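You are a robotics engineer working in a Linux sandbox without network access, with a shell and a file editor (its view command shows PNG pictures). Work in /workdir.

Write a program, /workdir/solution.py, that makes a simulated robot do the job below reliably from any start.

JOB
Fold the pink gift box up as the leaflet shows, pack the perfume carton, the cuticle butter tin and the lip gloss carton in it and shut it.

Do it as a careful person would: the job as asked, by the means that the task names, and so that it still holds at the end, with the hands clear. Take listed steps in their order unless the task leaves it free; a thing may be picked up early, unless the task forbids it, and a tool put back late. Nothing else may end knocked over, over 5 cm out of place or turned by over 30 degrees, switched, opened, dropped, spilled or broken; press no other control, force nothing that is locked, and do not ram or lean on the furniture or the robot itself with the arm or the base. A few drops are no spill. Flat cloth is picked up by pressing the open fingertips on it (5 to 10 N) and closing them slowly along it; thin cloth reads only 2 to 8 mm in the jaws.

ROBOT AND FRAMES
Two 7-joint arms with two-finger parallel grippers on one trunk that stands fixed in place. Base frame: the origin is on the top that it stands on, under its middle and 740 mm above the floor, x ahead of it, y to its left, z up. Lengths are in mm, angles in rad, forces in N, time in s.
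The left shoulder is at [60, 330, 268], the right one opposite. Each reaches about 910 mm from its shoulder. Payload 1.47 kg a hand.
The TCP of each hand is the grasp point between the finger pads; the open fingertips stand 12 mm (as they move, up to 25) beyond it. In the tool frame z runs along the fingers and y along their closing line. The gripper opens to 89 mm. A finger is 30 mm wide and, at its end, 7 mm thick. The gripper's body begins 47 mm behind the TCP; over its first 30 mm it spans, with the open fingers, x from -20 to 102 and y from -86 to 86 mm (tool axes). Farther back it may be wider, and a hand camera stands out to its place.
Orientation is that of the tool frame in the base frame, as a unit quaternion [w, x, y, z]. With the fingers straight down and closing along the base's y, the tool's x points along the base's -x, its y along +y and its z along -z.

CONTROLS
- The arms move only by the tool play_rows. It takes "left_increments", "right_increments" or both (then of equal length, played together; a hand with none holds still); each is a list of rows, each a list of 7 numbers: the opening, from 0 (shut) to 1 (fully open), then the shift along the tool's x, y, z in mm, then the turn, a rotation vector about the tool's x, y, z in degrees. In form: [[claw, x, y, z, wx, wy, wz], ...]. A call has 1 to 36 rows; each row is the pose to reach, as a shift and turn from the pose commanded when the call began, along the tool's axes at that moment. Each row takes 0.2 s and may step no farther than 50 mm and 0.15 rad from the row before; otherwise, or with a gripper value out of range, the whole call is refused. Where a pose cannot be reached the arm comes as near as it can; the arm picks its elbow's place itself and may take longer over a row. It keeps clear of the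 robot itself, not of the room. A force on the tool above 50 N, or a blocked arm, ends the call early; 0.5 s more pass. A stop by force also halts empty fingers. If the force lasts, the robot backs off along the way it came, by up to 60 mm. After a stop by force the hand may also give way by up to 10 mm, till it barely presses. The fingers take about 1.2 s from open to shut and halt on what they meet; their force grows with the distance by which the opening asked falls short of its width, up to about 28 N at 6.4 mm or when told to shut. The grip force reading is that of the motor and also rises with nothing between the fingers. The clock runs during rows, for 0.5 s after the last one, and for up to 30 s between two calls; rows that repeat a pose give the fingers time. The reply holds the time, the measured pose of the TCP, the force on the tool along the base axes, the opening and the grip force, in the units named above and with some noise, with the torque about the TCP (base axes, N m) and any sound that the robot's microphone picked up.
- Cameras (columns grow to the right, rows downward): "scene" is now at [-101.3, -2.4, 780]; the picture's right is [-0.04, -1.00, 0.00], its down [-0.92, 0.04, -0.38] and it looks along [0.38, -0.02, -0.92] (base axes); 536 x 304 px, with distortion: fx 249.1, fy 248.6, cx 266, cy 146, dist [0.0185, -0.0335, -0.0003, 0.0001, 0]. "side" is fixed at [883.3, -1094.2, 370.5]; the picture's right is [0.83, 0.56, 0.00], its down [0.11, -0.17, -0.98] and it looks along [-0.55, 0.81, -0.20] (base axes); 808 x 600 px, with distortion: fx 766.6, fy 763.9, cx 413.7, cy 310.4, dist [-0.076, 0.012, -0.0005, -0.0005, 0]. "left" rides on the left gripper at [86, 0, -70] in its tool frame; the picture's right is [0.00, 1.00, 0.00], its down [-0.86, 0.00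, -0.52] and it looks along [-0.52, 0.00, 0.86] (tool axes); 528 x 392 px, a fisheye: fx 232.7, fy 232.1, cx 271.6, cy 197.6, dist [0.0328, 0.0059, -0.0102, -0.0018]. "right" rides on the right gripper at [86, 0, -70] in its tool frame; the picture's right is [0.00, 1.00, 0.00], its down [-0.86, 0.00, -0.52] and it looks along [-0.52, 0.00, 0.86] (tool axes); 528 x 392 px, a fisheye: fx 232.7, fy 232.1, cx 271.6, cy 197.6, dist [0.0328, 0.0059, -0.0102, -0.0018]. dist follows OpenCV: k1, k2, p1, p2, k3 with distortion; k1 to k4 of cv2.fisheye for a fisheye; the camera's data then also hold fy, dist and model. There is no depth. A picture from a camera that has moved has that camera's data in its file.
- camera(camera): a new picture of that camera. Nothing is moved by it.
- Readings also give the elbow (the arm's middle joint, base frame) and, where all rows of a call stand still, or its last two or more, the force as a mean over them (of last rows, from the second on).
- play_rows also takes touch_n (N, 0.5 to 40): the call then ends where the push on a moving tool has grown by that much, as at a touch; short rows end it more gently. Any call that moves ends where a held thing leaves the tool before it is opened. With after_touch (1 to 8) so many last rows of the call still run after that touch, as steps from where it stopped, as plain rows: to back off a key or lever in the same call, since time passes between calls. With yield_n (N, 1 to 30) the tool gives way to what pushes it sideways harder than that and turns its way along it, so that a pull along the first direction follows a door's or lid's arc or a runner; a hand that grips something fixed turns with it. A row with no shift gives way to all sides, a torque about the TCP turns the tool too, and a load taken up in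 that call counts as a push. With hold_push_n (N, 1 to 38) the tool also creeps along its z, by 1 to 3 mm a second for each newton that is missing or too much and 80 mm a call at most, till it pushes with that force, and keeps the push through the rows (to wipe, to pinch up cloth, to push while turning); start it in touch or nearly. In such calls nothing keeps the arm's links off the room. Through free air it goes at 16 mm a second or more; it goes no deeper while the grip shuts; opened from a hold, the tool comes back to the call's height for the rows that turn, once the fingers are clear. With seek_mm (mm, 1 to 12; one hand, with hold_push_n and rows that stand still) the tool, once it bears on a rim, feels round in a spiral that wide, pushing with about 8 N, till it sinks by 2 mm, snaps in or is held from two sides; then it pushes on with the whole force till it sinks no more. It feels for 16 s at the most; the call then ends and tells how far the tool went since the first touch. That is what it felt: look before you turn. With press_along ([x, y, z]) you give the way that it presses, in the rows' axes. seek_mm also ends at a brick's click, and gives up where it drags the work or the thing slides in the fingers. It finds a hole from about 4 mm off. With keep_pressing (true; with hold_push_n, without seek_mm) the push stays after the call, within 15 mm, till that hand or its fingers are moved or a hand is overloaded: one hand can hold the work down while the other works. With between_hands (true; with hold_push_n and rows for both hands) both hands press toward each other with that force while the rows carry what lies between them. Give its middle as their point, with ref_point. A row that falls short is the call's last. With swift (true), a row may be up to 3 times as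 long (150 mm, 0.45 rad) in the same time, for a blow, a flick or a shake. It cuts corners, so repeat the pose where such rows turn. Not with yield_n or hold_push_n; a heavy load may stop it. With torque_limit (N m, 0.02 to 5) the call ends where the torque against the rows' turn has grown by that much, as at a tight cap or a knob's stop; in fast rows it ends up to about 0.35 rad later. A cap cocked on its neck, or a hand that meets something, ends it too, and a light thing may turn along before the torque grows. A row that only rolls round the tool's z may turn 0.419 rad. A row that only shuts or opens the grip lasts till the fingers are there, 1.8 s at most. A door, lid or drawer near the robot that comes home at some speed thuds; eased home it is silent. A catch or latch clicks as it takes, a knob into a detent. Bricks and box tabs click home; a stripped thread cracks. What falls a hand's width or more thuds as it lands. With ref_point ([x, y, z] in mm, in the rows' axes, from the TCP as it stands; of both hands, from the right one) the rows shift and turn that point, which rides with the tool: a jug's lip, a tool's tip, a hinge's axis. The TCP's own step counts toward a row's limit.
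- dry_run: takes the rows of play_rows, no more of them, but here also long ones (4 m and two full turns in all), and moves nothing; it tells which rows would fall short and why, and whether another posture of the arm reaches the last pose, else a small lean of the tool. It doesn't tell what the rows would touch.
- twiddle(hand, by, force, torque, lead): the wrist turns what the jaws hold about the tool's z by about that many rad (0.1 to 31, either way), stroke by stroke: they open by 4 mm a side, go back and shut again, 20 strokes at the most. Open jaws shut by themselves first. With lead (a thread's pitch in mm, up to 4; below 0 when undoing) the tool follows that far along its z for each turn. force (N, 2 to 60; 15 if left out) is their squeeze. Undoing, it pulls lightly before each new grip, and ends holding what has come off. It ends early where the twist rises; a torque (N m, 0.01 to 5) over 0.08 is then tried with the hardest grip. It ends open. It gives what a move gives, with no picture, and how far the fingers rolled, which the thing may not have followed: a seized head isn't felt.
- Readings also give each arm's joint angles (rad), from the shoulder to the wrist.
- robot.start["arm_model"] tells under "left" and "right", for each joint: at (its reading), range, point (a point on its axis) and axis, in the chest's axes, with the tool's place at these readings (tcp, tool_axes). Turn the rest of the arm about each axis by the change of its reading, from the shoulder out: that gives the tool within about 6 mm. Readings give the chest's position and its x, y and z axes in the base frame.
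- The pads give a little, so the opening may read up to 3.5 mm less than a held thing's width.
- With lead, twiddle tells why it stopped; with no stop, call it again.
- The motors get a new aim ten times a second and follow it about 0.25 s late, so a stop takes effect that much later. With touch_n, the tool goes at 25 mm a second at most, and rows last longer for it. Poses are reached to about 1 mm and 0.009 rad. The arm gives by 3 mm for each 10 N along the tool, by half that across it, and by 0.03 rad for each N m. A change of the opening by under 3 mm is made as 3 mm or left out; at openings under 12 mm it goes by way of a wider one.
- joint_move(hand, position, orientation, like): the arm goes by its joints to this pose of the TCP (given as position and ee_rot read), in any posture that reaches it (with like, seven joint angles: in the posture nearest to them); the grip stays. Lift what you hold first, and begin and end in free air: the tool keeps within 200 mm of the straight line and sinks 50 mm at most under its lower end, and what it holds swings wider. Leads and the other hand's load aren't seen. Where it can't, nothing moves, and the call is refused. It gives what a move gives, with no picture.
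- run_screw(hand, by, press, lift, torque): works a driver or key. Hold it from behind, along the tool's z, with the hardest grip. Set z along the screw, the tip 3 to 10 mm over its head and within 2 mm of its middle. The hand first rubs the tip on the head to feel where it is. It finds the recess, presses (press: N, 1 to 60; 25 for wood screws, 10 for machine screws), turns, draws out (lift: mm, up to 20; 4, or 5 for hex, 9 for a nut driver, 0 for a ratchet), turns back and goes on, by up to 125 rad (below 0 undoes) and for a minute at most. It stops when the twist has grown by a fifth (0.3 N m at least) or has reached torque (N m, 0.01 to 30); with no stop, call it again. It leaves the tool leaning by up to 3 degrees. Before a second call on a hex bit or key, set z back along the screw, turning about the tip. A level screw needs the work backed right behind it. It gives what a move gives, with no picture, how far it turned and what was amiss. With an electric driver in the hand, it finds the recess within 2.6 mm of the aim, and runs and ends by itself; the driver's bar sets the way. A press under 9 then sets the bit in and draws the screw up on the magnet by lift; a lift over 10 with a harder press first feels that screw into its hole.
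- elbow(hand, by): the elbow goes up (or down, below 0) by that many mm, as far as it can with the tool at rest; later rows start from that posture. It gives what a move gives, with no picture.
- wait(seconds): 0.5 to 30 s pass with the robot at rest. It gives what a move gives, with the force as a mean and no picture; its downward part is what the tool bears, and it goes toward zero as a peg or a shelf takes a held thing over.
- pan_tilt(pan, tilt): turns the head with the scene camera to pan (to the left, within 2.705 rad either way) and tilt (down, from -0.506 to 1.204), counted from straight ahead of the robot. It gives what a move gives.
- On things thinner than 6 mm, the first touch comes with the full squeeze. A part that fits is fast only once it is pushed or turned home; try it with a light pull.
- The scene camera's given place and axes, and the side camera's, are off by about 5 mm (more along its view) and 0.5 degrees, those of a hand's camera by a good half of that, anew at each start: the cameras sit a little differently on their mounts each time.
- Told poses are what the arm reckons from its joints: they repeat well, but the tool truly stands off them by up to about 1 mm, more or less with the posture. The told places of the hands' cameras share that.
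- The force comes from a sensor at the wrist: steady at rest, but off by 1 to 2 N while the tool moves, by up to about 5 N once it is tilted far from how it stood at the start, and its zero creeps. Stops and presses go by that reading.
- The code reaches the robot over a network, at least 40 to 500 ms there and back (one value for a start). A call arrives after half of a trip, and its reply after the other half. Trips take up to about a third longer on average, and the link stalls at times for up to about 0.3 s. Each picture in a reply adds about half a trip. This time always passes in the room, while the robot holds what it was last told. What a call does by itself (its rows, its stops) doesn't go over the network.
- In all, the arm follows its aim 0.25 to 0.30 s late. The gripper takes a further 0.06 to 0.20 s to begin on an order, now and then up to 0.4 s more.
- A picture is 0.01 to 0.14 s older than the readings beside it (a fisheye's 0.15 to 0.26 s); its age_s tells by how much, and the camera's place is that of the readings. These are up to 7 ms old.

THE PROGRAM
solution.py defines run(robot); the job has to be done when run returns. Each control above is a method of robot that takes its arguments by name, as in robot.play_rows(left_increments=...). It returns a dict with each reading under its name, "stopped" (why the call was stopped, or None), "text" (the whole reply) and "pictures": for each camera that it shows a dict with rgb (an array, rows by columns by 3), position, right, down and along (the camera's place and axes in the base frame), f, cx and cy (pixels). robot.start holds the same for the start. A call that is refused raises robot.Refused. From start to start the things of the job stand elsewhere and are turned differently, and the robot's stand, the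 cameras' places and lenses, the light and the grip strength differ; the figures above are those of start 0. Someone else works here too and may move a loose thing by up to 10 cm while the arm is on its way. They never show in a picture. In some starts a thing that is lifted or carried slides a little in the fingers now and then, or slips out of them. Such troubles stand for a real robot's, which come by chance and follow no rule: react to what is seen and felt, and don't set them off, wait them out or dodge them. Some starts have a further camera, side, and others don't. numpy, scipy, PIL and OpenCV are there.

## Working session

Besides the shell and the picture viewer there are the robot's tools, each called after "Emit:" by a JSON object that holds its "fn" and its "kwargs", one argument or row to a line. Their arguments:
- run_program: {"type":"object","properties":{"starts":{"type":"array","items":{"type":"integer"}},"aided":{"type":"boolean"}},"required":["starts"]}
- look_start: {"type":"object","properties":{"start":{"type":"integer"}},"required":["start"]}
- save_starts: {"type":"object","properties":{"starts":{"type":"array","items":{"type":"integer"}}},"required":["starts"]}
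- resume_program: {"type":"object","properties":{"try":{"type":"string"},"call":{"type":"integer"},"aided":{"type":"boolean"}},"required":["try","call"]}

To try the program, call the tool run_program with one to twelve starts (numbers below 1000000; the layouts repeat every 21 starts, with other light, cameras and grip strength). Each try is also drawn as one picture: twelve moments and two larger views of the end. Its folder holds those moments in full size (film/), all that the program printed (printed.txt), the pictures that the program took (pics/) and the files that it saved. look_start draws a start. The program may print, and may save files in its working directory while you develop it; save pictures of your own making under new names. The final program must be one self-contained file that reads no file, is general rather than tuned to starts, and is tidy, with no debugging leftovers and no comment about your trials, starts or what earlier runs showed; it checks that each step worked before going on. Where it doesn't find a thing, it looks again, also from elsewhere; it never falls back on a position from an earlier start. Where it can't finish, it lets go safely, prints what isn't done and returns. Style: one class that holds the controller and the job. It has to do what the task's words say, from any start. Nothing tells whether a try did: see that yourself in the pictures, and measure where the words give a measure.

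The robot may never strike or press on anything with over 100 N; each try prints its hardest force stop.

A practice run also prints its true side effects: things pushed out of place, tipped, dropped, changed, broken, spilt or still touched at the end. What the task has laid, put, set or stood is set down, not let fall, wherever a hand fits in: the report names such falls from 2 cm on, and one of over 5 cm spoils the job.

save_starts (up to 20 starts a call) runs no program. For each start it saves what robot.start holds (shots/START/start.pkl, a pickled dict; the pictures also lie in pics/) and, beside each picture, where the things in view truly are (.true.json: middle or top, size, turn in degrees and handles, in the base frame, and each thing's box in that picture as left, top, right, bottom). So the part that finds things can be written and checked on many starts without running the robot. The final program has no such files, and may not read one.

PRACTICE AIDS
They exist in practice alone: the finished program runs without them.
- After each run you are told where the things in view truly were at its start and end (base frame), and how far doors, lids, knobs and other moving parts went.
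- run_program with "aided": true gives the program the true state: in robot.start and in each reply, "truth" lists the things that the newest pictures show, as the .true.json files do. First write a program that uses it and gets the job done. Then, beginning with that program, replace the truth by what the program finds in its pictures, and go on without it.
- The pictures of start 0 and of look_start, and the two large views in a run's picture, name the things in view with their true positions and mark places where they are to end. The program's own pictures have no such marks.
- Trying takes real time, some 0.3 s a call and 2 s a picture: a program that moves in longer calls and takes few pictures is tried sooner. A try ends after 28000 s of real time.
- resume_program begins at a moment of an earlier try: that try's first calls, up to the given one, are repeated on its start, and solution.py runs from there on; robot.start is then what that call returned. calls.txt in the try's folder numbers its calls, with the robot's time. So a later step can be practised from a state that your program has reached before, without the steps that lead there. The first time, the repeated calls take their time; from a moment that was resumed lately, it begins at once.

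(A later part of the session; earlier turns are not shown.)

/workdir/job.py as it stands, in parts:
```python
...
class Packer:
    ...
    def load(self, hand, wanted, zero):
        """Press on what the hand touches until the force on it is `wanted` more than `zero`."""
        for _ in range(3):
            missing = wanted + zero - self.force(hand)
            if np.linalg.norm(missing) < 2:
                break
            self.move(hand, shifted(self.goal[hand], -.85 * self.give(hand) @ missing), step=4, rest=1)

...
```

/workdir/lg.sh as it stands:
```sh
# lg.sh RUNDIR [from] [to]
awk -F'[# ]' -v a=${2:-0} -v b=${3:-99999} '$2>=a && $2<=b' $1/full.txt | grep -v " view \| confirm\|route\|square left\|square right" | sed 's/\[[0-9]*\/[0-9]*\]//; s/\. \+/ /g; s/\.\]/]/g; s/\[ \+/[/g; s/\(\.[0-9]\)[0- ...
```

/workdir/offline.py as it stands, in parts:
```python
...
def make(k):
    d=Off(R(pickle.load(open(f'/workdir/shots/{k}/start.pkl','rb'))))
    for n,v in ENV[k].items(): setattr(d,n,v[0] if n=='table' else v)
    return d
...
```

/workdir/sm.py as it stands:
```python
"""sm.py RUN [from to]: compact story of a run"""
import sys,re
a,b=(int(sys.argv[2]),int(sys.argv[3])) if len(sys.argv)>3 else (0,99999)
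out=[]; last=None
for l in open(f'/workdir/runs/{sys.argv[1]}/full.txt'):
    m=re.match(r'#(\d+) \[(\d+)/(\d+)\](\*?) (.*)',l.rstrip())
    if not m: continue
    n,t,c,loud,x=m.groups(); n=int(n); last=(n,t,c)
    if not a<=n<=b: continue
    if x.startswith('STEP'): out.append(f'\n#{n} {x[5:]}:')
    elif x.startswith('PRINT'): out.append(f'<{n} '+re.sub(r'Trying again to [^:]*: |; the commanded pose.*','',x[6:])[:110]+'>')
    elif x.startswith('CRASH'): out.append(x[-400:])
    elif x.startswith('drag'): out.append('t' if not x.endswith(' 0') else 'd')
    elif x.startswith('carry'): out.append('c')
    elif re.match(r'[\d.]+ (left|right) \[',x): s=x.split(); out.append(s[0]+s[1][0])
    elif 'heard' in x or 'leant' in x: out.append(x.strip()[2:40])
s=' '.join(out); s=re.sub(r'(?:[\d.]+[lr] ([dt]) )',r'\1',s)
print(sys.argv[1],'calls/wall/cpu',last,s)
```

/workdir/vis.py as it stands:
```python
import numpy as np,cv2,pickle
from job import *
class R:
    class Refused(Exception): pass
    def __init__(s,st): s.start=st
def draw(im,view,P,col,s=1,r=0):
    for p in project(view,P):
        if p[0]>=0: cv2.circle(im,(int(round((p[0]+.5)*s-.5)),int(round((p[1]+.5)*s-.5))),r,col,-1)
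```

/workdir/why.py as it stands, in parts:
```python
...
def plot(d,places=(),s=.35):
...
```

```bash
cd /workdir && for s in 21 31 36 29 27; do echo == $s; grep -E "square [0-9-]|raised|#[0-9]+ [^ ]+ +off|shut |heard|PRINT" runs/072_start$s/full.txt | sed 's/\[[0-9]*\/[0-9]*\]//; s/\. \+/ /g; s/\.\]/]/g; s/\[ \+/[/g; s/\(\.[0-9]\)[0-9]\+/\1/g' | cut -c1-150 | head -24; done
```

```text
== 21
#366  square 18.5 [0.4 -6.7 -5.3] | fe+=98 be+=98 front=87 back=77 | l[1 6 25] r[0 -1 0] [304 -199 89]
#368  raised | fe+=92 be+=92 o+=1 be-=80 front=93 back=91 | l[6 4 25] r[0 -0 0] [304 -200 89]
#374  off | i-=43 | l[6 3 28] r[0 -1 0] [305 -201 89]
#378  shut 3.2 | fe-=91 | l[4 2 26] r[-5 -1 1] [306 -202 90]
#380 * PRINT Trying again to roll a side wall in: the side walls did not close over the ears
#423  square 7.9 [2.1  -2.6 -15.1] | fe+=90 be+=90 front=93 back=92 | l[6 1 26] r[0 -2 0] [221 -140 104]
#425  raised | back=93 | l[4 1 26] r[-0 -1 0] [221 -141 104]
#431  off | i-=45 | l[4 1 26] r[0 -1 0] [221 -141 104]
#435  shut 3.2 | fe-=91 | l[3 -0 26] r[-10 -1 3] [221 -141 104]
#438 * PRINT Trying again to roll a side wall in: the side walls did not close over the ears
#481  square 19.7 [2.2 -9.2 -3.2] | fe+=102 be+=102 front=86 back=81 | l[-1 3 26] r[-0 -1 1] [239 -221 105]
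#483  raised |  | l[1 4 27] r[-0 -1 0] [239 -221 105]
#489  off | fe+=101 be+=101 back=82 | l[1 3 26] r[0 -1 1] [239 -221 104]
#493  shut 2.8 | fe-=90 back=83 | l[1 2 25] r[-3 -0 1] [239 -221 104]
#494 * PRINT Trying again to roll a side wall in: the side walls did not close over the ears
#532  square 10.5 [2.2  -2 -13.2] | fe+=90 be+=90 front=93 back=93 | l[6 5 28] r[0 -1 -0] [300 -139 90]
#534  raised |  | l[5 4 28] r[-0 -1 0] [300 -140 90]
#540  off | i-=46 | l[4 3 27] r[-0 -2 0] [301 -140 90]
#544  shut 3.2 | fe-=90 | l[3 2 25] r[-6 -2 0] [301 -141 90]
#547 * PRINT Trying again to roll a side wall in: the side walls did not close over the ears
#596  square 10.6 [1.4  -1.2 -12.8] | fe+=91 be+=91 front=93 back=89 | l[7 -4 25] r[-1 -1 1] [261 -81 135]
#598  raised | fe+=92 be+=92 back=93 | l[6 -4 26] r[-1 -0 1] [261 -82 135]
#604  off |  | l[4 -3 25] r[-1 -0 1] [261 -83 135]
#608  shut 2.8 | fe-=91 | l[5 -2 27] r[-8 -2 0] [261 -83 135]
== 31
#171 * PRINT Trying again to bend the tuck flap: the right hand fell short
#330 * PRINT Trying again to turn a back ear in: the right hand fell short
#378 * PRINT Trying again to turn a back ear in: something is in the way of the right hand
#522  square 15.1 [1.1 -2.9 -7.8] | fe+=91 front=93 | l[6 6 26] r[0 0 -0] [223 -80 104]
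#524  raised | fe+=93 i-=53 t-=18 o+=1 o-=89 fe-=89 be-=89 | l[4 2 27] r[0 0 6] [224 -80 104]
#530  off | t-=58 | l[2 2 26] r[1 0 -0] [224 -80 104]
#534  shut 17.6 | t-=51 | l[2 1 26] r[7 2 12] [224 -78 104]
#537 * PRINT Trying again to roll a side wall in: the side walls did not close over the ears
#587  square 15.5 [1.3 -1.9 -7.5] | fe+=90 fe-=88 front=93 | l[5 7 27] r[0 0 -0] [186 -1 106]
#590  shut 20.0 | i-=119 t-=49 | l[3 2 27] r[3 0 10] [187 -1 106]
#591 * PRINT Trying again to roll a side wall in: the side walls did not close over the ears
#639  square 16.1 [-0.4 -2.7 -7.4] | fe+=91 fe-=88 front=93 | l[8 2 26] r[1 -0 -0] [203 -140 120]
#642  shut 11.6 | i-=124 t-=53 | l[4 1 26] r[-5 -3 5] [204 -140 120]
#680  square 15.8 [0 -3.3 -7.6] | fe+=92 o-=50 fe-=88 front=93 | l[9 2 28] r[0 -0 0] [210 -146 120]
#683  shut 11.2 | t-=53 | l[4 1 27] r[-9 -1 0] [210 -147 119]
#721  square 15.4 [0.6 -3.1 -7.5] | fe+=91 o-=50 fe-=88 front=93 | l[9 2 27] r[1 -0 0] [213 -152 117]
#724  shut 9.6 | t-=56 | l[4 1 26] r[-6 -1 0] [213 -152 117]
#734 * PRINT Trying again to roll a side wall in: stopped in row 1 (left hand): the force on the tool passed its limit at 50 N (the readings are from 
#751 * PRINT Stopped: could not roll a side wall in Not done: fold the box up, pack the presents, shut the box.
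== 36
#368  square 5.4 [3.6  -2.7 -18.7] | fe+=90 be+=90 front=92 back=92 | l[5 4 27] r[0 -1 0] [260 -181 90]
#370  raised | fe+=91 be+=91 t-=16 i-=52 o-=90 fe-=90 be-=90 front=91 | l[3 3 26] r[-3 1 6] [260 -181 90]
#376  off | i-=29 t-=53 back=90 | l[3 2 26] r[0 -1 0] [261 -181 90]
#380  shut 9.6 | i-=110 o-=90 t-=70 | l[3 2 26] r[-14 -1 11] [261 -181 90]
#388 *   ! heard: click, click
#505  raised | t+=18 i+=44 o+=90 fe+=90 be+=90 | l[3 2 6] r[-2 -0 1] [259 -122 75]
#511  off | i+=26 t+=56 o+=49 | l[-1 0 -0] r[0 -0 0] [259 -122 75]
#515  shut 9.2 | i+=108 t+=72 | l[2 1 6] r[-1 -1 1] [259 -122 75]
#521 *   ! heard: click, click
#557 * PRINT Trying again to pack the perfume carton: there is no free way for the left hand
#590 * PRINT Trying again to pack the perfume carton: there is no free way for the left hand
#611 * PRINT Stopped: the box cannot be made out Not done: pack the presents, shut the box.
== 29
#446  square 6.0 [4 -2.4 -17.8] | fe+=90 be+=90 front=93 back=92 | l[6 -7 24] r[1 1 2] [202 17 120]
#448  raised |  | l[4 -3 27] r[1 0 1] [202 17 120]
#454  off |  | l[3 -2 27] r[1 1 1] [202 16 120]
#458  shut 3.2 |  | l[3 -1 26] r[-7 -1 1] [203 16 120]
#460 * PRINT Trying again to roll a side wall in: the side walls did not close over the ears
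#509  square 9.9 [2.9  -1.5 -13.3] | fe+=90 be+=90 i-=6 t-=26 front=93 | l[5 2 28] r[0 2 2] [221 59 104]
#512  shut 3.2 | fe-=90 | l[5 2 25] r[-3 -0 2] [221 59 104]
#513 * PRINT Trying again to roll a side wall in: the side walls did not close over the ears
#562  square 9.9 [2.6  -1.1 -13.7] | fe+=92 be+=92 front=93 back=93 | l[8 -3 26] r[1 2 2] [201 -22 120]
#564  raised |  | l[7 -2 27] r[1 0 2] [202 -22 120]
#570  off | i-=8 | l[5 -1 26] r[1 2 2] [202 -23 120]
#574  shut 2.8 | fe-=91 | l[4 -3 25] r[-3 0 2] [202 -23 121]
#575 * PRINT Trying again to roll a side wall in: the side walls did not close over the ears
#620  square 8.5 [3.1  -1.9 -15.5] | fe+=90 be+=90 front=93 back=92 | l[3 -5 24] r[1 2 2] [142 -2 120]
#622  raised | o+=1 | l[4 -6 26] r[1 1 2] [142 -2 120]
#628  off |  | l[3 -3 26] r[2 2 2] [141 -3 120]
#632  shut 3.2 | fe-=91 | l[4 -2 27] r[-7 0 2] [142 -2 120]
#633 * PRINT Trying again to roll a side wall in: the side walls did not close over the ears
#676 * PRINT Trying again to roll a side wall in: the box is not where it was
#679 * PRINT Stopped: could not roll a side wall in Not done: fold the box up, pack the presents, shut the box.
== 27
#450  square 10.7 [3.2  -1.7 -13.3] | fe+=90 be+=91 front=93 back=87 | l[6 0 25] r[-0 -0 1] [259 18 104]
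#452  raised | back=93 | l[5 -2 26] r[-0 0 0] [259 18 104]
#458  off | i-=39 | l[6 -1 28] r[-0 0 1] [260 17 105]
#462  shut 3.2 | fe-=91 | l[3 0 26] r[-9 -2 2] [260 17 105]
#463 * PRINT Trying again to roll a side wall in: the side walls did not close over the ears
#501  square 11.7 [2.6  -1.1 -11.9] | fe+=91 be+=91 front=93 back=93 | l[9 -0 29] r[-0 -0 1] [220 -81 105]
#503  raised |  | l[7 1 28] r[-0 -0 1] [221 -81 105]
#509  off | i-=41 | l[6 0 27] r[-0 -0 1] [221 -82 105]
#513  shut 3.2 |  | l[4 1 26] r[-9 -2 1] [221 -82 105]
#516 * PRINT Trying again to roll a side wall in: the side walls did not close over the ears
#569  square 13.1 [1.8  -1.1 -10.9] | fe+=91 front=93 back=90 | l[6 2 26] r[-1 -0 1] [180 -1 105]
#571  raised | back=92 | l[5 1 26] r[-1 -0 0] [180 -1 105]
#577  off | back=93 | l[6 1 26] r[-1 -1 1] [180 -1 105]
#581  shut 2.7 | fe-=90 | l[6 0 28] r[-7 -1 1] [180 -2 104]
#583 * PRINT Trying again to roll a side wall in: the side walls did not close over the ears
#624  square 21.8 [5.6 -5.7 -1.7] | fe+=99 be+=99 front=86 | l[0 -3 27] r[-1 -0 1] [260 -59 135]
#626  raised |  | l[1 -3 27] r[-1 -0 0] [260 -59 135]
#632  off | fe+=98 be+=98 i-=42 | l[1 -3 26] r[-1 0 1] [259 -60 135]
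#636  shut 3.2 | fe-=90 fe+=97 be+=97 | l[2 -3 25] r[-3 -0 1] [259 -60 135]
#637 * PRINT Trying again to roll a side wall in: the side walls did not close over the ears
#685  square 15.9 [5.7 -5.1 -7.3] | fe+=98 be+=99 front=89 back=87 | l[3 -6 27] r[-1 -0 1] [200 -141 120]
#687  raised | fe+=93 be+=93 front=93 back=93 | l[8 -6 28] r[-1 -1 1] [200 -141 120]
#693  off | i-=42 | l[6 -4 26] r[-0 -0 1] [200 -143 120]
#697  shut 3.2 | fe-=91 | l[6 -3 26] r[-9 -1 0] [200 -143 120]
```

```bash
cd /workdir && W=170 sh lg.sh runs/072_start29 350 515 | grep -v ridge; echo; W=170 sh lg.sh runs/072_start27 390 505 | grep -v ridge
```

```text
#353  look 4 0.7 [180 -179 165] err u-2.0 v-1.5 y-0.5 back=74-1 fe+=79+4 be-=80+4 w-=0+4
#353  STEP bend a side flap
#353  326.8 right [182.3 -178.1  164.5] None
#353  carry 2.6 [240 160 90]
#365  look 1 0.8 [239 162 90] err u-0.6 v-0.8 y+0.3 fe+=79+4 be-=79+4 w-=0+4
#365  1.5 right [239.8 161.4  90.3] None
#365  carry 1.9 [240 160 90]
#394  look 3 0.8 [239 162 90] err u-0.7 v-1.8 y+0.4 fe+=79+4 be-=79+4 i-=1+3 w-=0+4
#394  STEP bend a side flap
#394  1.7 right [240.8 161.3  90.4] None
#394  carry 1.9 [240 160 90]
#424 * look 3 0.9 [241 163 90] err u-0.9 v-2.2 y+0.1 fe+=79+4 be-=79+4 o-=0+3 t-=19-16 i-=8+14 w-=0+5
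#424  STEP roll a side wall in
#424  30.9 right [243.2 162.1  90.1] None
#424  carry 0.7 [200 20 120]
#438 * look 1 0.9 [200 21 120] err u-1.4 v-1.3 y-0.1 fe+=79+4 be-=79+4 o-=0+4 t-=19-16 i-=8+14 w-=0+5
#438  0.4 right [201.8  20.5 119.9] None
#446  square 6.0 [4 -2.4 -17.8] | fe+=90 be+=90 front=93 back=92 | l[6 -7 24] r[1 1 2] [202 17 120]
#448  raised |  | l[4 -3 27] r[1 0 1] [202 17 120]
#454  off |  | l[3 -2 27] r[1 1 1] [202 16 120]
#457  rolled | fe-=92 t-=38 | l[2 -1 25] r[-0 -0 1] [203 16 120]
#458  shut 3.2 |  | l[3 -1 26] r[-7 -1 1] [203 16 120]
#460  centred 2.8 [-93.8 -10.9  11.3] | fe-=90 | l[3 -1 26] r[2 2 1] [203 16 120]
#460 * PRINT Trying again to roll a side wall in: the side walls did not close over the ears
#486  look 6 0.8 [203 16 120] err u+0.0 v-2.0 y+0.4 front=84+1 back=82-1 lid=-0+0 fe+=80+2 be+=79+0 fe-=82-0 be-=79+2 o-=-0+1 t-=38-1 i-=8+1 w-=0+4
#486  STEP roll a side wall in
#486  3.3 right [204.7  17 120.4] None
#486  carry 1.5 [220 60 105]
#499  look 1 0.7 [220 60 105] err u+0.7 v-2.8 y-0.7 w-=0+3
#499  1.5 right [222.5  61.4 104.3] None
#499  carry 1.5 [220 60 105]
#509  square 9.9 [2.9  -1.5 -13.3] | fe+=90 be+=90 i-=6 t-=26 front=93 | l[5 2 28] r[0 2 2] [221 59 104]
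#511  rolled | fe-=89 be-=78 o+=1 t-=17 | l[4 1 24] r[1 -0 2] [221 59 104]
#512  shut 3.2 | fe-=90 | l[5 2 25] r[-3 -0 2] [221 59 104]
#513  centred 2.8 [-92.1  -9.8  11.1] |  | l[5 2 25] r[1 2 2] [221 59 105]
#513 * PRINT Trying again to roll a side wall in: the side walls did not close over the ears

#396  look 1 0.9 [240 100 90] err u-0.7 v+1.0 y+0.4 fe+=83+3 fe-=82+3
#396  0.0 right [239 99.3 450.4] None
#427  look 3 0.8 [239 100 90] err u-1.2 v+0.4 y+0.4 fe+=83+3 fe-=82+3 i-=25-1
#427  STEP roll a side wall in
#427  2.0 right [238.6  98.8 450.4] None
#427  carry 0.2 [260 20 465]
#440  look 1 0.8 [259 22 105] err u-1.4 v+1.3 y+0.1 fe+=83+3 fe-=82+3
#440  0.0 right [258.1  20.3 465.1] None
#450  square 10.7 [3.2  -1.7 -13.3] | fe+=90 be+=91 front=93 back=87 | l[6 0 25] r[-0 -0 1] [259 18 104]
#452  raised | back=93 | l[5 -2 26] r[-0 0 0] [259 18 104]
#458  off | i-=39 | l[6 -1 28] r[-0 0 1] [260 17 105]
#461  rolled | fe-=90 be-=77 t-=7 | l[3 0 26] r[-3 -1 2] [260 17 105]
#462  shut 3.2 | fe-=91 | l[3 0 26] r[-9 -2 2] [260 17 105]
#463  centred 3.2 [-93.5 -10.4  11.4] |  | l[4 0 27] r[-2 -1 1] [260 17 105]
#463 * PRINT Trying again to roll a side wall in: the side walls did not close over the ears
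#479 * look 4 0.7 [260 18 105] err u-1.7 v+1.7 y+0.2 front=84-0 back=82+0 lid=0-1 fe+=83+2 be+=80+1 fe-=82+2 be-=73+1 o-=0-2 t-=7+20 i-=39-17
#479  STEP roll a side wall in
#479  3.0 right [258.8  15.9 465.2] None
#479  carry 0.2 [220 -80 465]
#491 * look 1 0.7 [220 -79 105] err u-0.6 v+0.8 y+0.5 t-=7+20 i-=39-17
#491  0.0 right [219.4 -79.8 465.5] None
#501  square 11.7 [2.6  -1.1 -11.9] | fe+=91 be+=91 front=93 back=93 | l[9 -0 29] r[-0 -0 1] [220 -81 105]
#503  raised |  | l[7 1 28] r[-0 -0 1] [221 -81 105]
```

```bash
cd /workdir
for s in 24 33 28 31; do python sm.py 072_start$s | cut -c1-400; done; W=130 sh lg.sh runs/072_start24 0 200 | head -60
```

```text
072_start24 calls/wall/cpu (87, '309', '84') 
#32 fold the front wall up: tttt<65 there is no free way for the left hand> 
#71 fold the front wall up: t<73 there is no free way for the left hand> 
#76 fold the front wall up: t<77 there is no free way for the left hand> 
#79 fold the front wall up: t<80 there is no free way for the left hand> 
#82 fold the front wall up: t<84 there is no free way for the left hand> <87 Stopped: could not fold the front wall up. Not done: fold the box up, pack the presents, shut the box.>
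072_start33 calls/wall/cpu (1045, '2738', '325') 
#17 fold the front wall up: dttttdtdttttttttttttdtd<260 the right hand fell short> 
#262 fold the front wall up: tdtttttt<338 the right hand fell short> 
#342 fold the front wall up: tttdtttttttdttdttttdddtttd<618 the right hand fell short> 
#622 fold the front wall up: tttddddttttdtdttddttttddtddddd<930 the box does not come to a place where the hands can work on it> 
#932 fold the front wall up: ddttttttttd<1041 the right hand fell short> <1045 Stopped: could not fold the front wall up. Not done: fold the box up, pack the presents, shut the box.>
072_start28 calls/wall/cpu (808, '2177', '322') 
#39 fold the front wall up: dddttttttddtddtddttdddtttd7.7r <336 there is no free way for the left hand> 
#338 fold the front wall up: 11.0r <340 there is no free way for the left hand> 
#343 fold the front wall up: td11.0r <366 there is no free way for the left hand> 
#368 fold the front wall up: dtt10.3r 
#433 bend the tuck flap: 154.8r c <434 the right hand fell short> 
#436 bend the tuck flap: 157.8r c 1.4r c 
#471 fold the back wall up: 88.1r c 228.3r c 230.0r c 10.7r c 10.6r c 10.4r c <538 the box does not come to a place where the hands can work on it> 
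#540 fold the back wall up: 13.6r c 13.4r c 13.6r c 13.9r c 13.3r c 13.7r c <607 the box does not come to a place where the hands can work on it> 
#609 fold the back wall up: 17.0r c 16.4r c 16.4r c 16.6r c 16.8r c 16.4r c <671 the box does not come to a place where the hands can work on it> 
#673 fold the back wall up: 20.1r c 19.2r c 19.9r c 19.4r c 19.7r c 19.3r c <738 the box does not come to a place where the hands can work on it> 
#740 fold the back wall up: 22.6r c 22.5r c 23.2r c 22.4r c 22.4r c 22.3r c <806 the box does not come to a place where the hands can work on it> <808 Stopped: could not fold the back wall up. Not done: fold the box up, pack the presents, shut the box.>
072_start31 calls/wall/cpu (751, '2278', '347') 
#39 fold the front wall up: ttddttddd0.9l 
#158 bend the tuck flap: 178.1r c 5.9r c <171 the right hand fell short> 
#176 bend the tuck flap: 8.8r c 5.5r c 
#214 fold the back wall up: 38.5l c 0.0r 
#259 turn a front ear in: 21.1r c 1.7l c 
#304 turn a back ear in: 129.7r c 2.1r c <330 the right hand fell short> 
#350 turn a back ear in: 5.6r c 2.5r c <378 something is in the way of the right hand> 
#393 turn a front ear in: 5.3l c 0.1r 
#432 turn a back ear in: 0.1r 
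#455 bend a side flap: 92.5r c 0.5r 
#501 roll a side wall in: 15.4l c 0.0r <537 the side walls did not close over the ears> 
#562 roll a side wall in: 3.7r c 0.1r <591 the side walls did not close over the ears> 
#615 roll a side wall in: 3.0r c 0.7r 
#669 roll a side wall in: 0.6r 
#713 roll a side wall in: 1.1r c <734 stopped in row 1 (left hand): the force on the tool passed its limit at 50 N (the readings are from after the > <751 Stopped: could not roll a side wall in. Not done: fold the box up, pack the presents, shut the box.>
#10 * survey [0.9, 1.1, 1.2] [340 -150 270] [387 -169.4  271.2] [213.8 -553.4   25.8] [100 -136 270]
#32  look 8 0.6 [98 -140 -87] err u+0.8 v+0.6 y+0.1 
#32  STEP fold the front wall up
#32  45.3 right [98.7 -140.7  273.1] (-1, array([1., 0., 0]))
#32  drag 0.4 right [-114 130 0] [0 0 0] -45
#40  look 1 0.8 [47 -66 -117] err u+0.4 v+0.7 y+0.1 
#40  88.4 right [47.4 -66.7 243.1] (-1, array([1., 0., 0]))
#40  drag 0.4 right [-114 130 0] [0 0 0] -45
#50  look 1 0.7 [43 33 -151] err u-0.2 v+1.0 y-0.1 
#50  58.3 right [43.6  32.2 208.9] (-1, array([-1., -0., -0]))
#50  drag 0.4 right [-114 130 0] [0 0 0] -45
#62  look 1 0.9 [98 119 173] err u-0.9 v+0.6 y+0.3 
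#62  135.4 right [98.8 118.3 173.3] (-1, array([-1., -0., -0]))
#62  drag 0.4 left [-114 42 0] [0 0 0] -37
#65 * PRINT Trying again to fold the front wall up: there is no free way for the left hand
#71  look 1 0.9 [98 119 173] err u-0.8 v+1.0 y+0.3 
#71  STEP fold the front wall up
#71  138.6 right [98.7 117.9 173.3] (-1, array([-1., -0., -0]))
#71  drag 0.4 left [-114 42 0] [0 0 0] -37
#73 * PRINT Trying again to fold the front wall up: there is no free way for the left hand
#76  look 1 0.8 [98 119 173] err u-0.5 v+1.8 y+0.4 
#76  STEP fold the front wall up
#76  142.0 right [98.3 117.1 173.4] (-1, array([-1., -0., -0]))
#76  drag 0.4 left [-114 42 0] [0 0 0] -37
#77 * PRINT Trying again to fold the front wall up: there is no free way for the left hand
#79  look 1 0.8 [98 119 173] err u-0.5 v+1.9 y+0.4 
#79  STEP fold the front wall up
#79  145.0 right [98.2 117.1 173.4] (-1, array([-1., -0., -0]))
#79  drag 0.4 left [-114 42 0] [0 0 0] -37
#80 * PRINT Trying again to fold the front wall up: there is no free way for the left hand
#82  look 1 0.8 [98 119 173] err u-0.5 v+1.7 y+0.4 
#82  STEP fold the front wall up
#82  147.9 right [98.3 117.2 173.4] (-1, array([-1., -0., -0]))
#82  drag 0.4 left [-114 42 0] [0 0 0] -37
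#84 * PRINT Trying again to fold the front wall up: there is no free way for the left hand
#87  look 1 0.8 [98 119 173] err u-0.3 v+0.8 y+0.2 
#87 * PRINT Stopped: could not fold the front wall up Not done: fold the box up, pack the presents, shut the box.
```

```bash
cd /workdir && cat offline.py why.py dry.py topv.py | head -220; ls runs/072_start24 | head -30 | tr '\n' ' '
```

```text
import pickle,numpy as np
from job import *
from vis import R
ENV=pickle.load(open('/workdir/v/env.pkl','rb'))
class Stop(Exception): pass
class Off(Packer):
    def note(s,*a): pass
    def prepare(s,ways,shapes=(),**o): s.args=(ways,shapes,o); raise Stop
def make(k):
    d=Off(R(pickle.load(open(f'/workdir/shots/{k}/start.pkl','rb'))))
    for n,v in ENV[k].items(): setattr(d,n,v[0] if n=='table' else v)
    return d
def ways(d,f,*a):
    try: f(*a)
    except Stop: return d.args

def from_run(run,n,state=None):
    """Packer at call n of a run, with the state saved at or before it"""
    import glob
    k=int(run.split('start')[1].split('_')[0].strip('/'))%21
    d=Off(R(pickle.load(open(f'/workdir/shots/{min(k,19)}/start.pkl','rb'))))
    f=state or [x for x in sorted(glob.glob(run+'/at*.pkl')) if int(x[-8:-4])<=n][-1]
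    for a,v in pickle.load(open(f,'rb')).items(): setattr(d,a,v[0] if a=='table' and isinstance(v,tuple) else v)
    L=[x for x in pickle.load(open(run+'/log.pkl','rb'))[:n] if 'left_position' in x]
    d.reading=L[-1]; d.goal={h:d.measured(h) for h in HANDS}
    return d
from offline import *
def arm_terms(d,hand,pose):
    balls,roll,strain=d.posture(hand,pose); c,r=balls[:-4,:3],balls[:-4,3]
    return dict(p=pose.p.round(),strain=round(float(strain),1),roll=int(roll),wall=int((d.margins(c)[1]-r).min()),leaf=int((d.off_leaflet(c)-r).min()),post=int(d.gap(balls[:-4],POST)),own=int(d.gap(balls[:16],balls[-7:])),col=int(d.gap(balls[:20],COLUMN[OTHER[hand]])),tray=int((d.off_tray(c)-r).min()),cost=round(float(d.arm_cost(hand,pose)[0]),1)),balls
def fmt(t): return ' '.join(f'{k}={v}' for k,v in t.items())
def explain(d,ways,shapes,place):
    place=np.array(place,float); (c,),((way,hand),)=d.rate(ways,shapes,place[None]); pts=np.vstack([box_points({**d.folds,**s}) for s in ({},*shapes)]); w=spread(pts,place)
    print('cost %.1f'%c,hand,way.get('tag'),'box %.1f'%d.box_cost(pts,place[None])[0],'feet',np.minimum(*d.margins(spread(grid((-75,75),(-40,40)),place))).min().round(),'wall',d.margins(w)[1].min().round(),'leaf',d.off_leaflet(w).min().round(),'tray',d.off_tray(w).min().round())
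    hb=None
    if way.get('hold'): t,hb=arm_terms(d,OTHER[hand],placed(way['hold'],place)); print(' hold',fmt(t))
    W=way['work']
    for k in sorted(set(np.linspace(0,len(W)-1,6).round().astype(int))):
        P=placed(W[k],place); t,b=arm_terms(d,hand,P); print(' ',k,fmt(t),'gap',hb is not None and (int(min(d.gap(b[13:],hb),d.gap(b,hb[13:]))),int(d.gap(b[:13],hb[:13]))),'edge',int(np.minimum(*d.margins(P.p))))
def show_route(d,hand,target,other=None):
    way,c=d.route(hand,target,other); print('cost',c)
    ob=other and d.posture(OTHER[hand],other)[0]
    for P in way: t,b=arm_terms(d,hand,P); print(fmt(t),other and int(d.gap(b,ob)))
def plot(d,places=(),s=.35):
    im=np.full((int(1400*s),int(1500*s),3),255,np.uint8); px=lambda P:np.c_[(750-P[:,1])*s,(850-P[:,0])*s].round().astype(np.int32)
    poly=lambda o,pl,c:cv2.polylines(im,[px(spread(np.c_[o,np.zeros(len(o))],pl))],True,c,1)
    poly(rectangle(*TABLE),d.table,(0,120,200)); poly(np.array(rectangle(420,152))+[0,76],d.leaflet,(255,0,0)); poly(rectangle(*TRAY),d.tray,(0,0,0))
    for c in ((0,0),(60,330),(60,-330)): cv2.circle(im,tuple(map(int,px(np.array([c]))[0])),int(55*s),(90,90,90),1)
    for pl,c in zip([d.place,*places],[(200,0,255),(0,160,0),(255,120,0),(0,0,0)]):
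        for n,(*_,o) in PANELS.items(): poly(o,pl,c)
    return im
import sys,time
from offline import *
np.set_printoptions(precision=0,suppress=True)
class Dry(Packer):
    def note(s,*a):
        if a[0]=='plan' and not isinstance(a[1],str): s.last=(a[1],a[2])
    def look(s,*a,**k): pass
    def carry(s,hand,hold,path): s.place=path[-1].copy(); s.place[2]=wrap(s.place[2]); s.moves+='c'
    def drag(s,spots,shift,twist): s.place=slid(s.place,spots[0],shift,twist); s.moves+='t' if twist else 'd'
    def prepare(s,*a):
        s.choice=super().prepare(*a); raise Stop
    def op(s,name,res,f,*a):
        s.moves=''; t=time.process_time(); bad=''
        try: f(*a)
        except Stop: pass
        except Blocked: bad='!!'
        s.out.append(f'{name}{bad}:{s.moves}{s.last[0]:.1f}{s.last[1][0]}'+(str(s.place).replace(' ]',']').replace('[ ','[').replace('  ',' ') if s.moves else '')); s.folds.update(res)
def dry(k):
    d=Dry(R(pickle.load(open(f'/workdir/shots/{k}/start.pkl','rb'))))
    for n,v in ENV[k].items(): setattr(d,n,v[0] if n=='table' else v)
    d.out=[]; d.op('F',{'front':84},d.fold_front); d.op('T',{'tuck':24},d.lift_tuck); d.op('B',{'back':80,'lid':4},d.fold_back)
    for s,(w,e) in itertools.product((1,-1),((-1,'front ear'),(1,'back ear'))): d.op(e[0]+'+-'[s<0],{(e,s):82},d.fold_ear,s,w)
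    for s in (-1,1):
        d.op('L',{('inner',s):26,('top',s):3},d.lift_side,s); d.op('R',{},d.roll_side,s); d.lock(s)
        if s<0: d.op('tip',{'lid':-13},d.tip_lid_back)
    d.op('CT',{'tuck':88},d.crease_tuck)
    for s in (1,-1): d.op('W',{('wing',s):89},d.fold_wing,s)
    d.op('S',{'lid':76},d.shut_lid); d.op('P',{},d.press_lid)
    print(k,*d.out,flush=True)
if __name__=='__main__':
    for k in sys.argv[1:]: dry(int(k))
import sys,cv2,numpy as np
from cam import *
def top(c,s=0.4,X=(-500,800),Y=(-850,850)):
    A,B=np.meshgrid(np.arange(Y[1],Y[0],-1/s),np.arange(X[1],X[0],-1/s))
    P=np.stack([B,A,0*A],-1); uv=project(c,P).astype(np.float32)
    D=P-c['position']; bad=(D@c['along'])/np.linalg.norm(D,axis=-1)<0.55
    im=cv2.remap(c['rgb'],uv[...,0],uv[...,1],cv2.INTER_LINEAR); im[bad]=0
    im=im[:,:,::-1].copy()
    for x in range(-400,801,200):
        for y in range(-800,801,200): cv2.circle(im,(int((Y[1]-y)*s),int((X[1]-x)*s)),2 if x or y else 4,(0,255,255),-1)
    return im
if __name__=='__main__':
    ims=[]
    for k in sys.argv[1:]:
        im=top(load(f'shots/{k}/pics/000_scene.png'),0.3); cv2.putText(im,k,(5,20),0,.7,(255,255,255),2); ims.append(im)
    while len(ims)%3: ims.append(ims[0]*0)
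    cv2.imwrite('v/a.png',np.vstack([np.hstack(ims[i:i+3]) for i in range(0,len(ims),3)]))
at0032.pkl at0071.pkl at0076.pkl at0079.pkl at0082.pkl at0088.pkl calls.txt film film.png full.txt log.pkl look0032.pkl look0040.pkl look0050.pkl look0062.pkl look0071.pkl look0076.pkl look0079.pkl look0082.pkl look0087.pkl pics printed.txt solution.py surveyviews.pkl 
```

```bash
cd /workdir && cat > allv.py <<'E'
from why import *
ims=[]
for k in (2,3,4,7,11,12,14,16,18,19,10,0):
    d=make(k); im=plot(d,s=.3); cv2.putText(im,f'{k} {np.round(d.place).astype(int)}',(5,20),0,.5,(0,0,0),1); ims.append(im[20:330] if 0 else im[:340])
cv2.imwrite('v/a.png',np.vstack([np.hstack(ims[i:i+3]) for i in range(0,len(ims),3)]))
E
python allv.py
```

```text
(no output)
```

View /workdir/v/a.png

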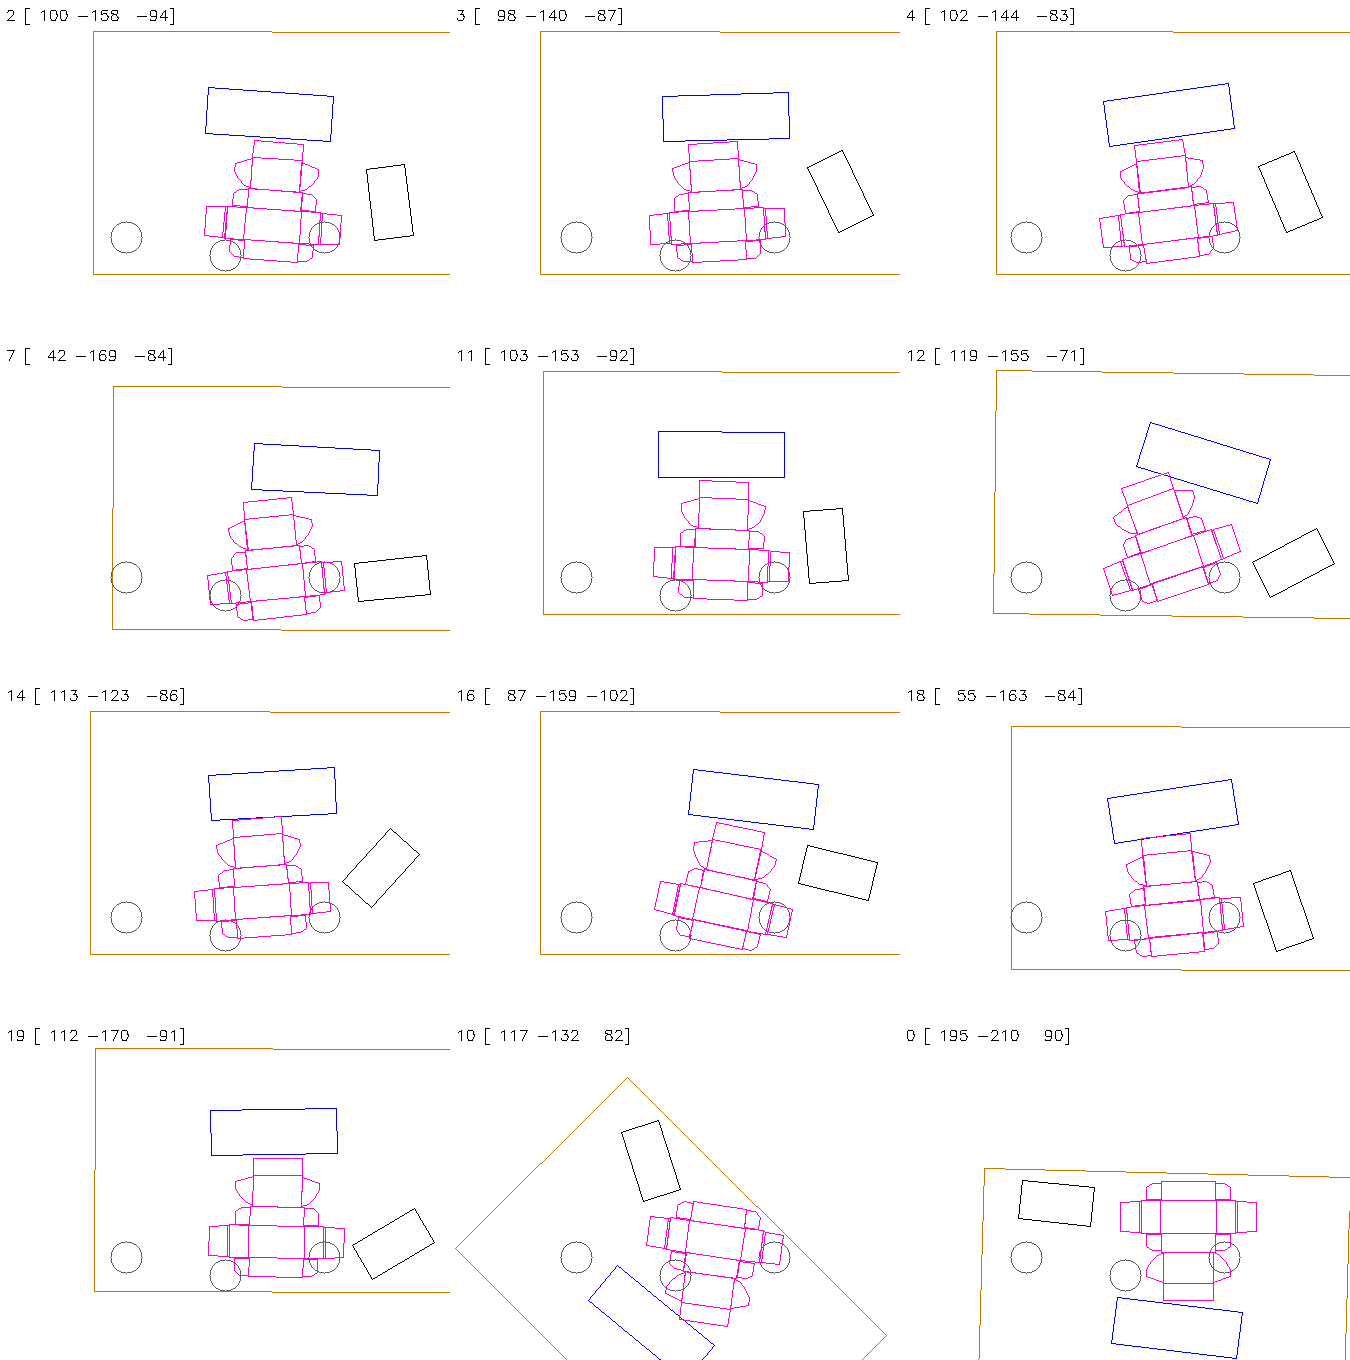

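```bash
cd /workdir && ls shots/7/pics shots/18/pics shots/3/pics; cat mont.py | head -20; python - <<'E'
import cv2,numpy as np
f=lambda p,w:(lambda im:cv2.resize(im,(w,im.shape[0]*w//im.shape[1])))(cv2.imread(p))
a=f('/workdir/runs/072_start28/film.png',1500); print(a.shape); cv2.imwrite('/workdir/v/a.png',a)
E
```

```text
shots/18/pics:
000_left.json
000_left.png
000_left.true.json
000_right.json
000_right.png
000_right.true.json
000_scene.json
000_scene.png
000_scene.true.json
000_side.json
000_side.png
000_side.true.json

shots/3/pics:
000_left.json
000_left.png
000_left.true.json
000_right.json
000_right.png
000_right.true.json
000_scene.json
000_scene.png
000_scene.true.json
000_side.json
000_side.png
000_side.true.json

shots/7/pics:
000_left.json
000_left.png
000_left.true.json
000_right.json
000_right.png
000_right.true.json
000_scene.json
000_scene.png
000_scene.true.json
000_side.json
000_side.png
000_side.true.json
import sys
from PIL import Image, ImageDraw
def mont(paths, out, cols=3, scale=1.0, crop=None, labels=None):
    ims=[]
    for i,p in enumerate(paths):
        im=Image.open(p).convert('RGB')
        if crop: im=im.crop(crop)
        if scale!=1: im=im.resize((int(im.width*scale),int(im.height*scale)),Image.LANCZOS)
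        ImageDraw.Draw(im).text((3,3),labels[i] if labels else '/'.join(p.split('/')[-3:]),fill=(255,255,0))
        ims.append(im)
    w=max(i.width for i in ims);h=max(i.height for i in ims)
    rows=(len(ims)+cols-1)//cols
    M=Image.new('RGB',(w*cols,h*rows))
    for k,im in enumerate(ims): M.paste(im,((k%cols)*w,(k//cols)*h))
    M.save(out)
if __name__=='__main__':
    mont(sys.argv[4:],sys.argv[1],int(sys.argv[2]),float(sys.argv[3]))
(1171, 1500, 3)
```

View /workdir/v/a.png

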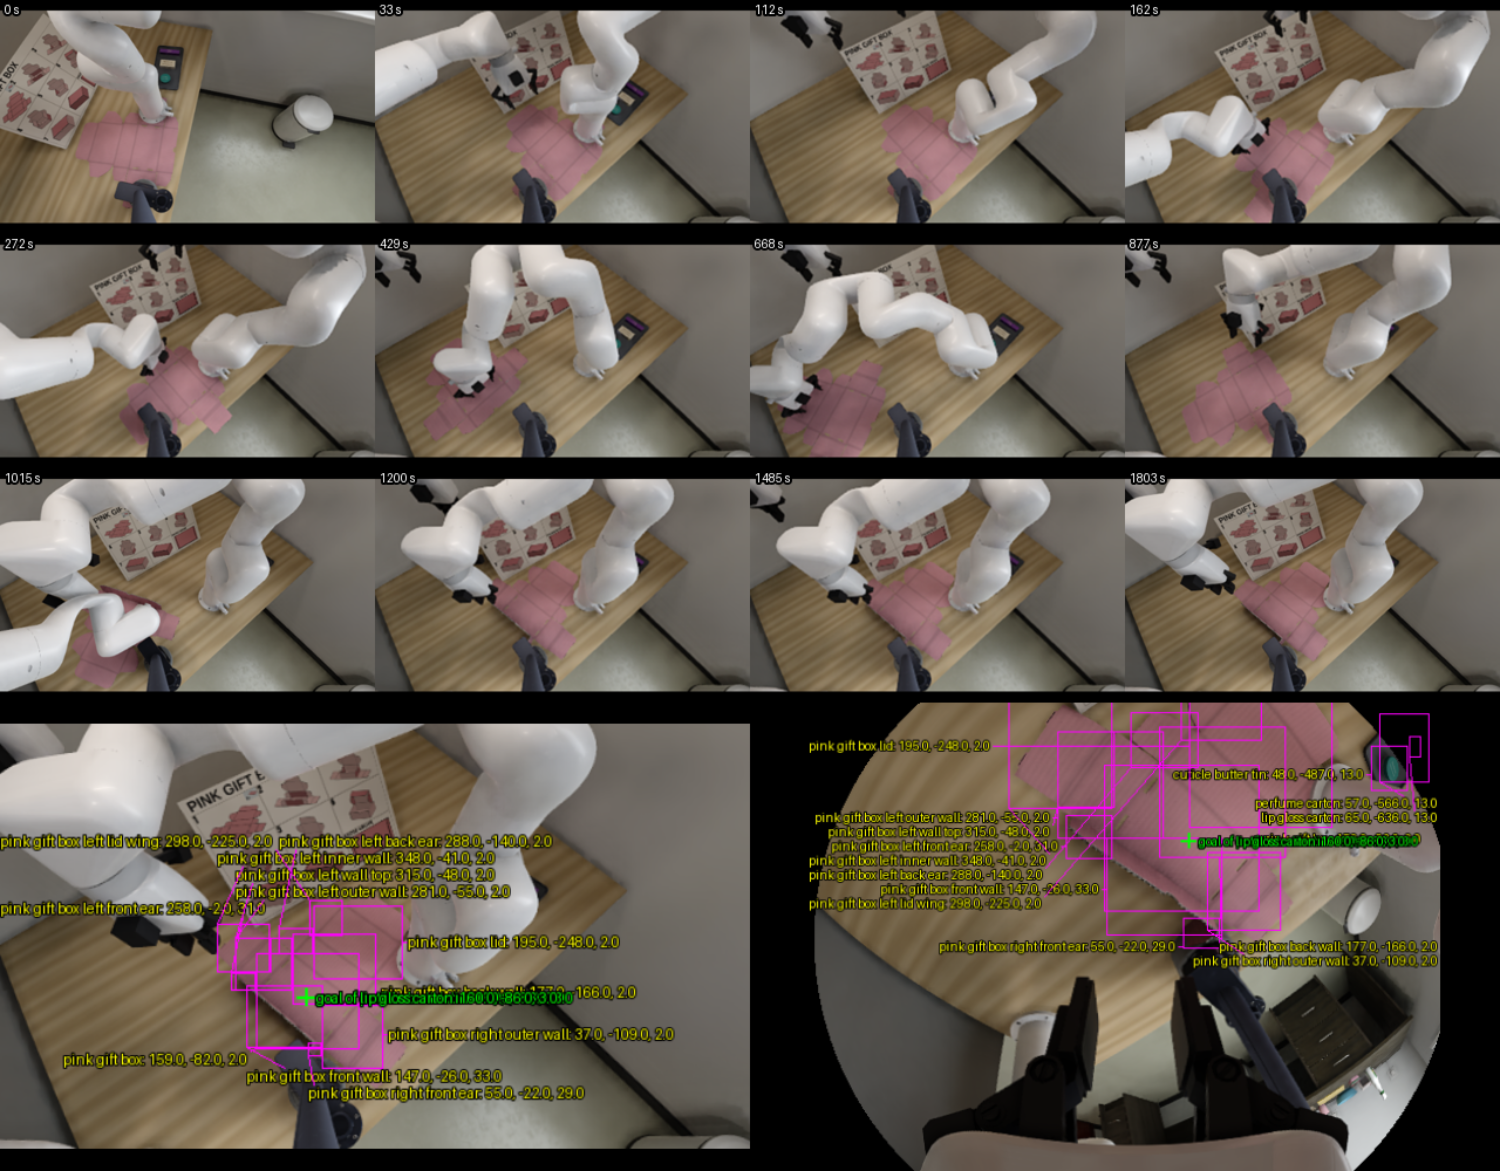

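```bash
cd /workdir && python mont.py v/a.png 2 0.9 shots/7/pics/000_side.png shots/18/pics/000_side.png shots/3/pics/000_side.png shots/7/pics/000_left.png; python - <<'E'
import pickle,numpy as np
ENV=pickle.load(open('/workdir/v/env.pkl','rb'))
for k in (2,3,4,7,11,12,14,16,18,19):
    s=pickle.load(open(f'/workdir/shots/{k}/start.pkl','rb'))
    print(k,np.round(ENV[k]['table'][0]),np.round(ENV[k]['leaflet']),s['left_position'],s['left_elbow'],s['left_joint angles'])
E
```

```text
2 [ 340. -170.  270.] [ 393. -142.  266.] [462.4, -16.5, 280.3] [145.0, 268.0, 547.1] [0.531, 0.185, 0.199, 1.667, -0.037, 1.293, -2.403]
3 [ 340. -160.  270.] [ 385. -170.  271.] [457.5, -70.9, 245.1] [169.1, 241.0, 531.1] [0.599, 0.318, 0.227, 1.593, -0.075, 1.237, -2.302]
4 [ 340. -180.  270.] [ 393. -155.  278.] [385.8, -67.5, 335.1] [117.9, 264.1, 552.2] [0.785, 0.124, 0.108, 1.587, -0.014, 1.433, -2.246]
7 [ 290. -235.  270.] [ 343. -297.  267.] [388.1, -51.2, 336.6] [110.9, 272.9, 555.9] [0.792, 0.084, 0.072, 1.63, -0.007, 1.426, -2.278]
11 [ 340. -170.  270.] [ 393. -154.  270.] [456.6, -75.5, 273.4] [164.9, 237.1, 531.1] [0.672, 0.316, 0.152, 1.511, -0.047, 1.319, -2.314]
12 [ 338. -174.  269.] [ 369. -239.  253.] [458.4, -63.9, 258.3] [159.2, 240.1, 534.0] [0.702, 0.291, 0.093, 1.585, -0.028, 1.267, -2.344]
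14 [ 340. -160.  270.] [ 395. -161.  273.] [387.8, -56.0, 279.5] [113.9, 270.0, 554.8] [0.784, 0.096, 0.087, 1.778, -0.009, 1.267, -2.267]
16 [ 340. -160.  270.] [ 379. -251.  263.] [461.9, -29.0, 236.0] [151.2, 256.1, 541.9] [0.644, 0.227, 0.094, 1.737, -0.023, 1.18, -2.396]
18 [ 290. -230.  270.] [ 338. -169.  279.] [501.7, -50.3, 256.6] [186.0, 237.0, 521.0] [0.581, 0.379, 0.162, 1.47, -0.063, 1.297, -2.391]
19 [ 350. -175.  270.] [ 402. -163.  271.] [388.6, -49.6, 292.9] [111.0, 274.0, 556.0] [0.766, 0.079, 0.096, 1.761, -0.009, 1.302, -2.278]
```

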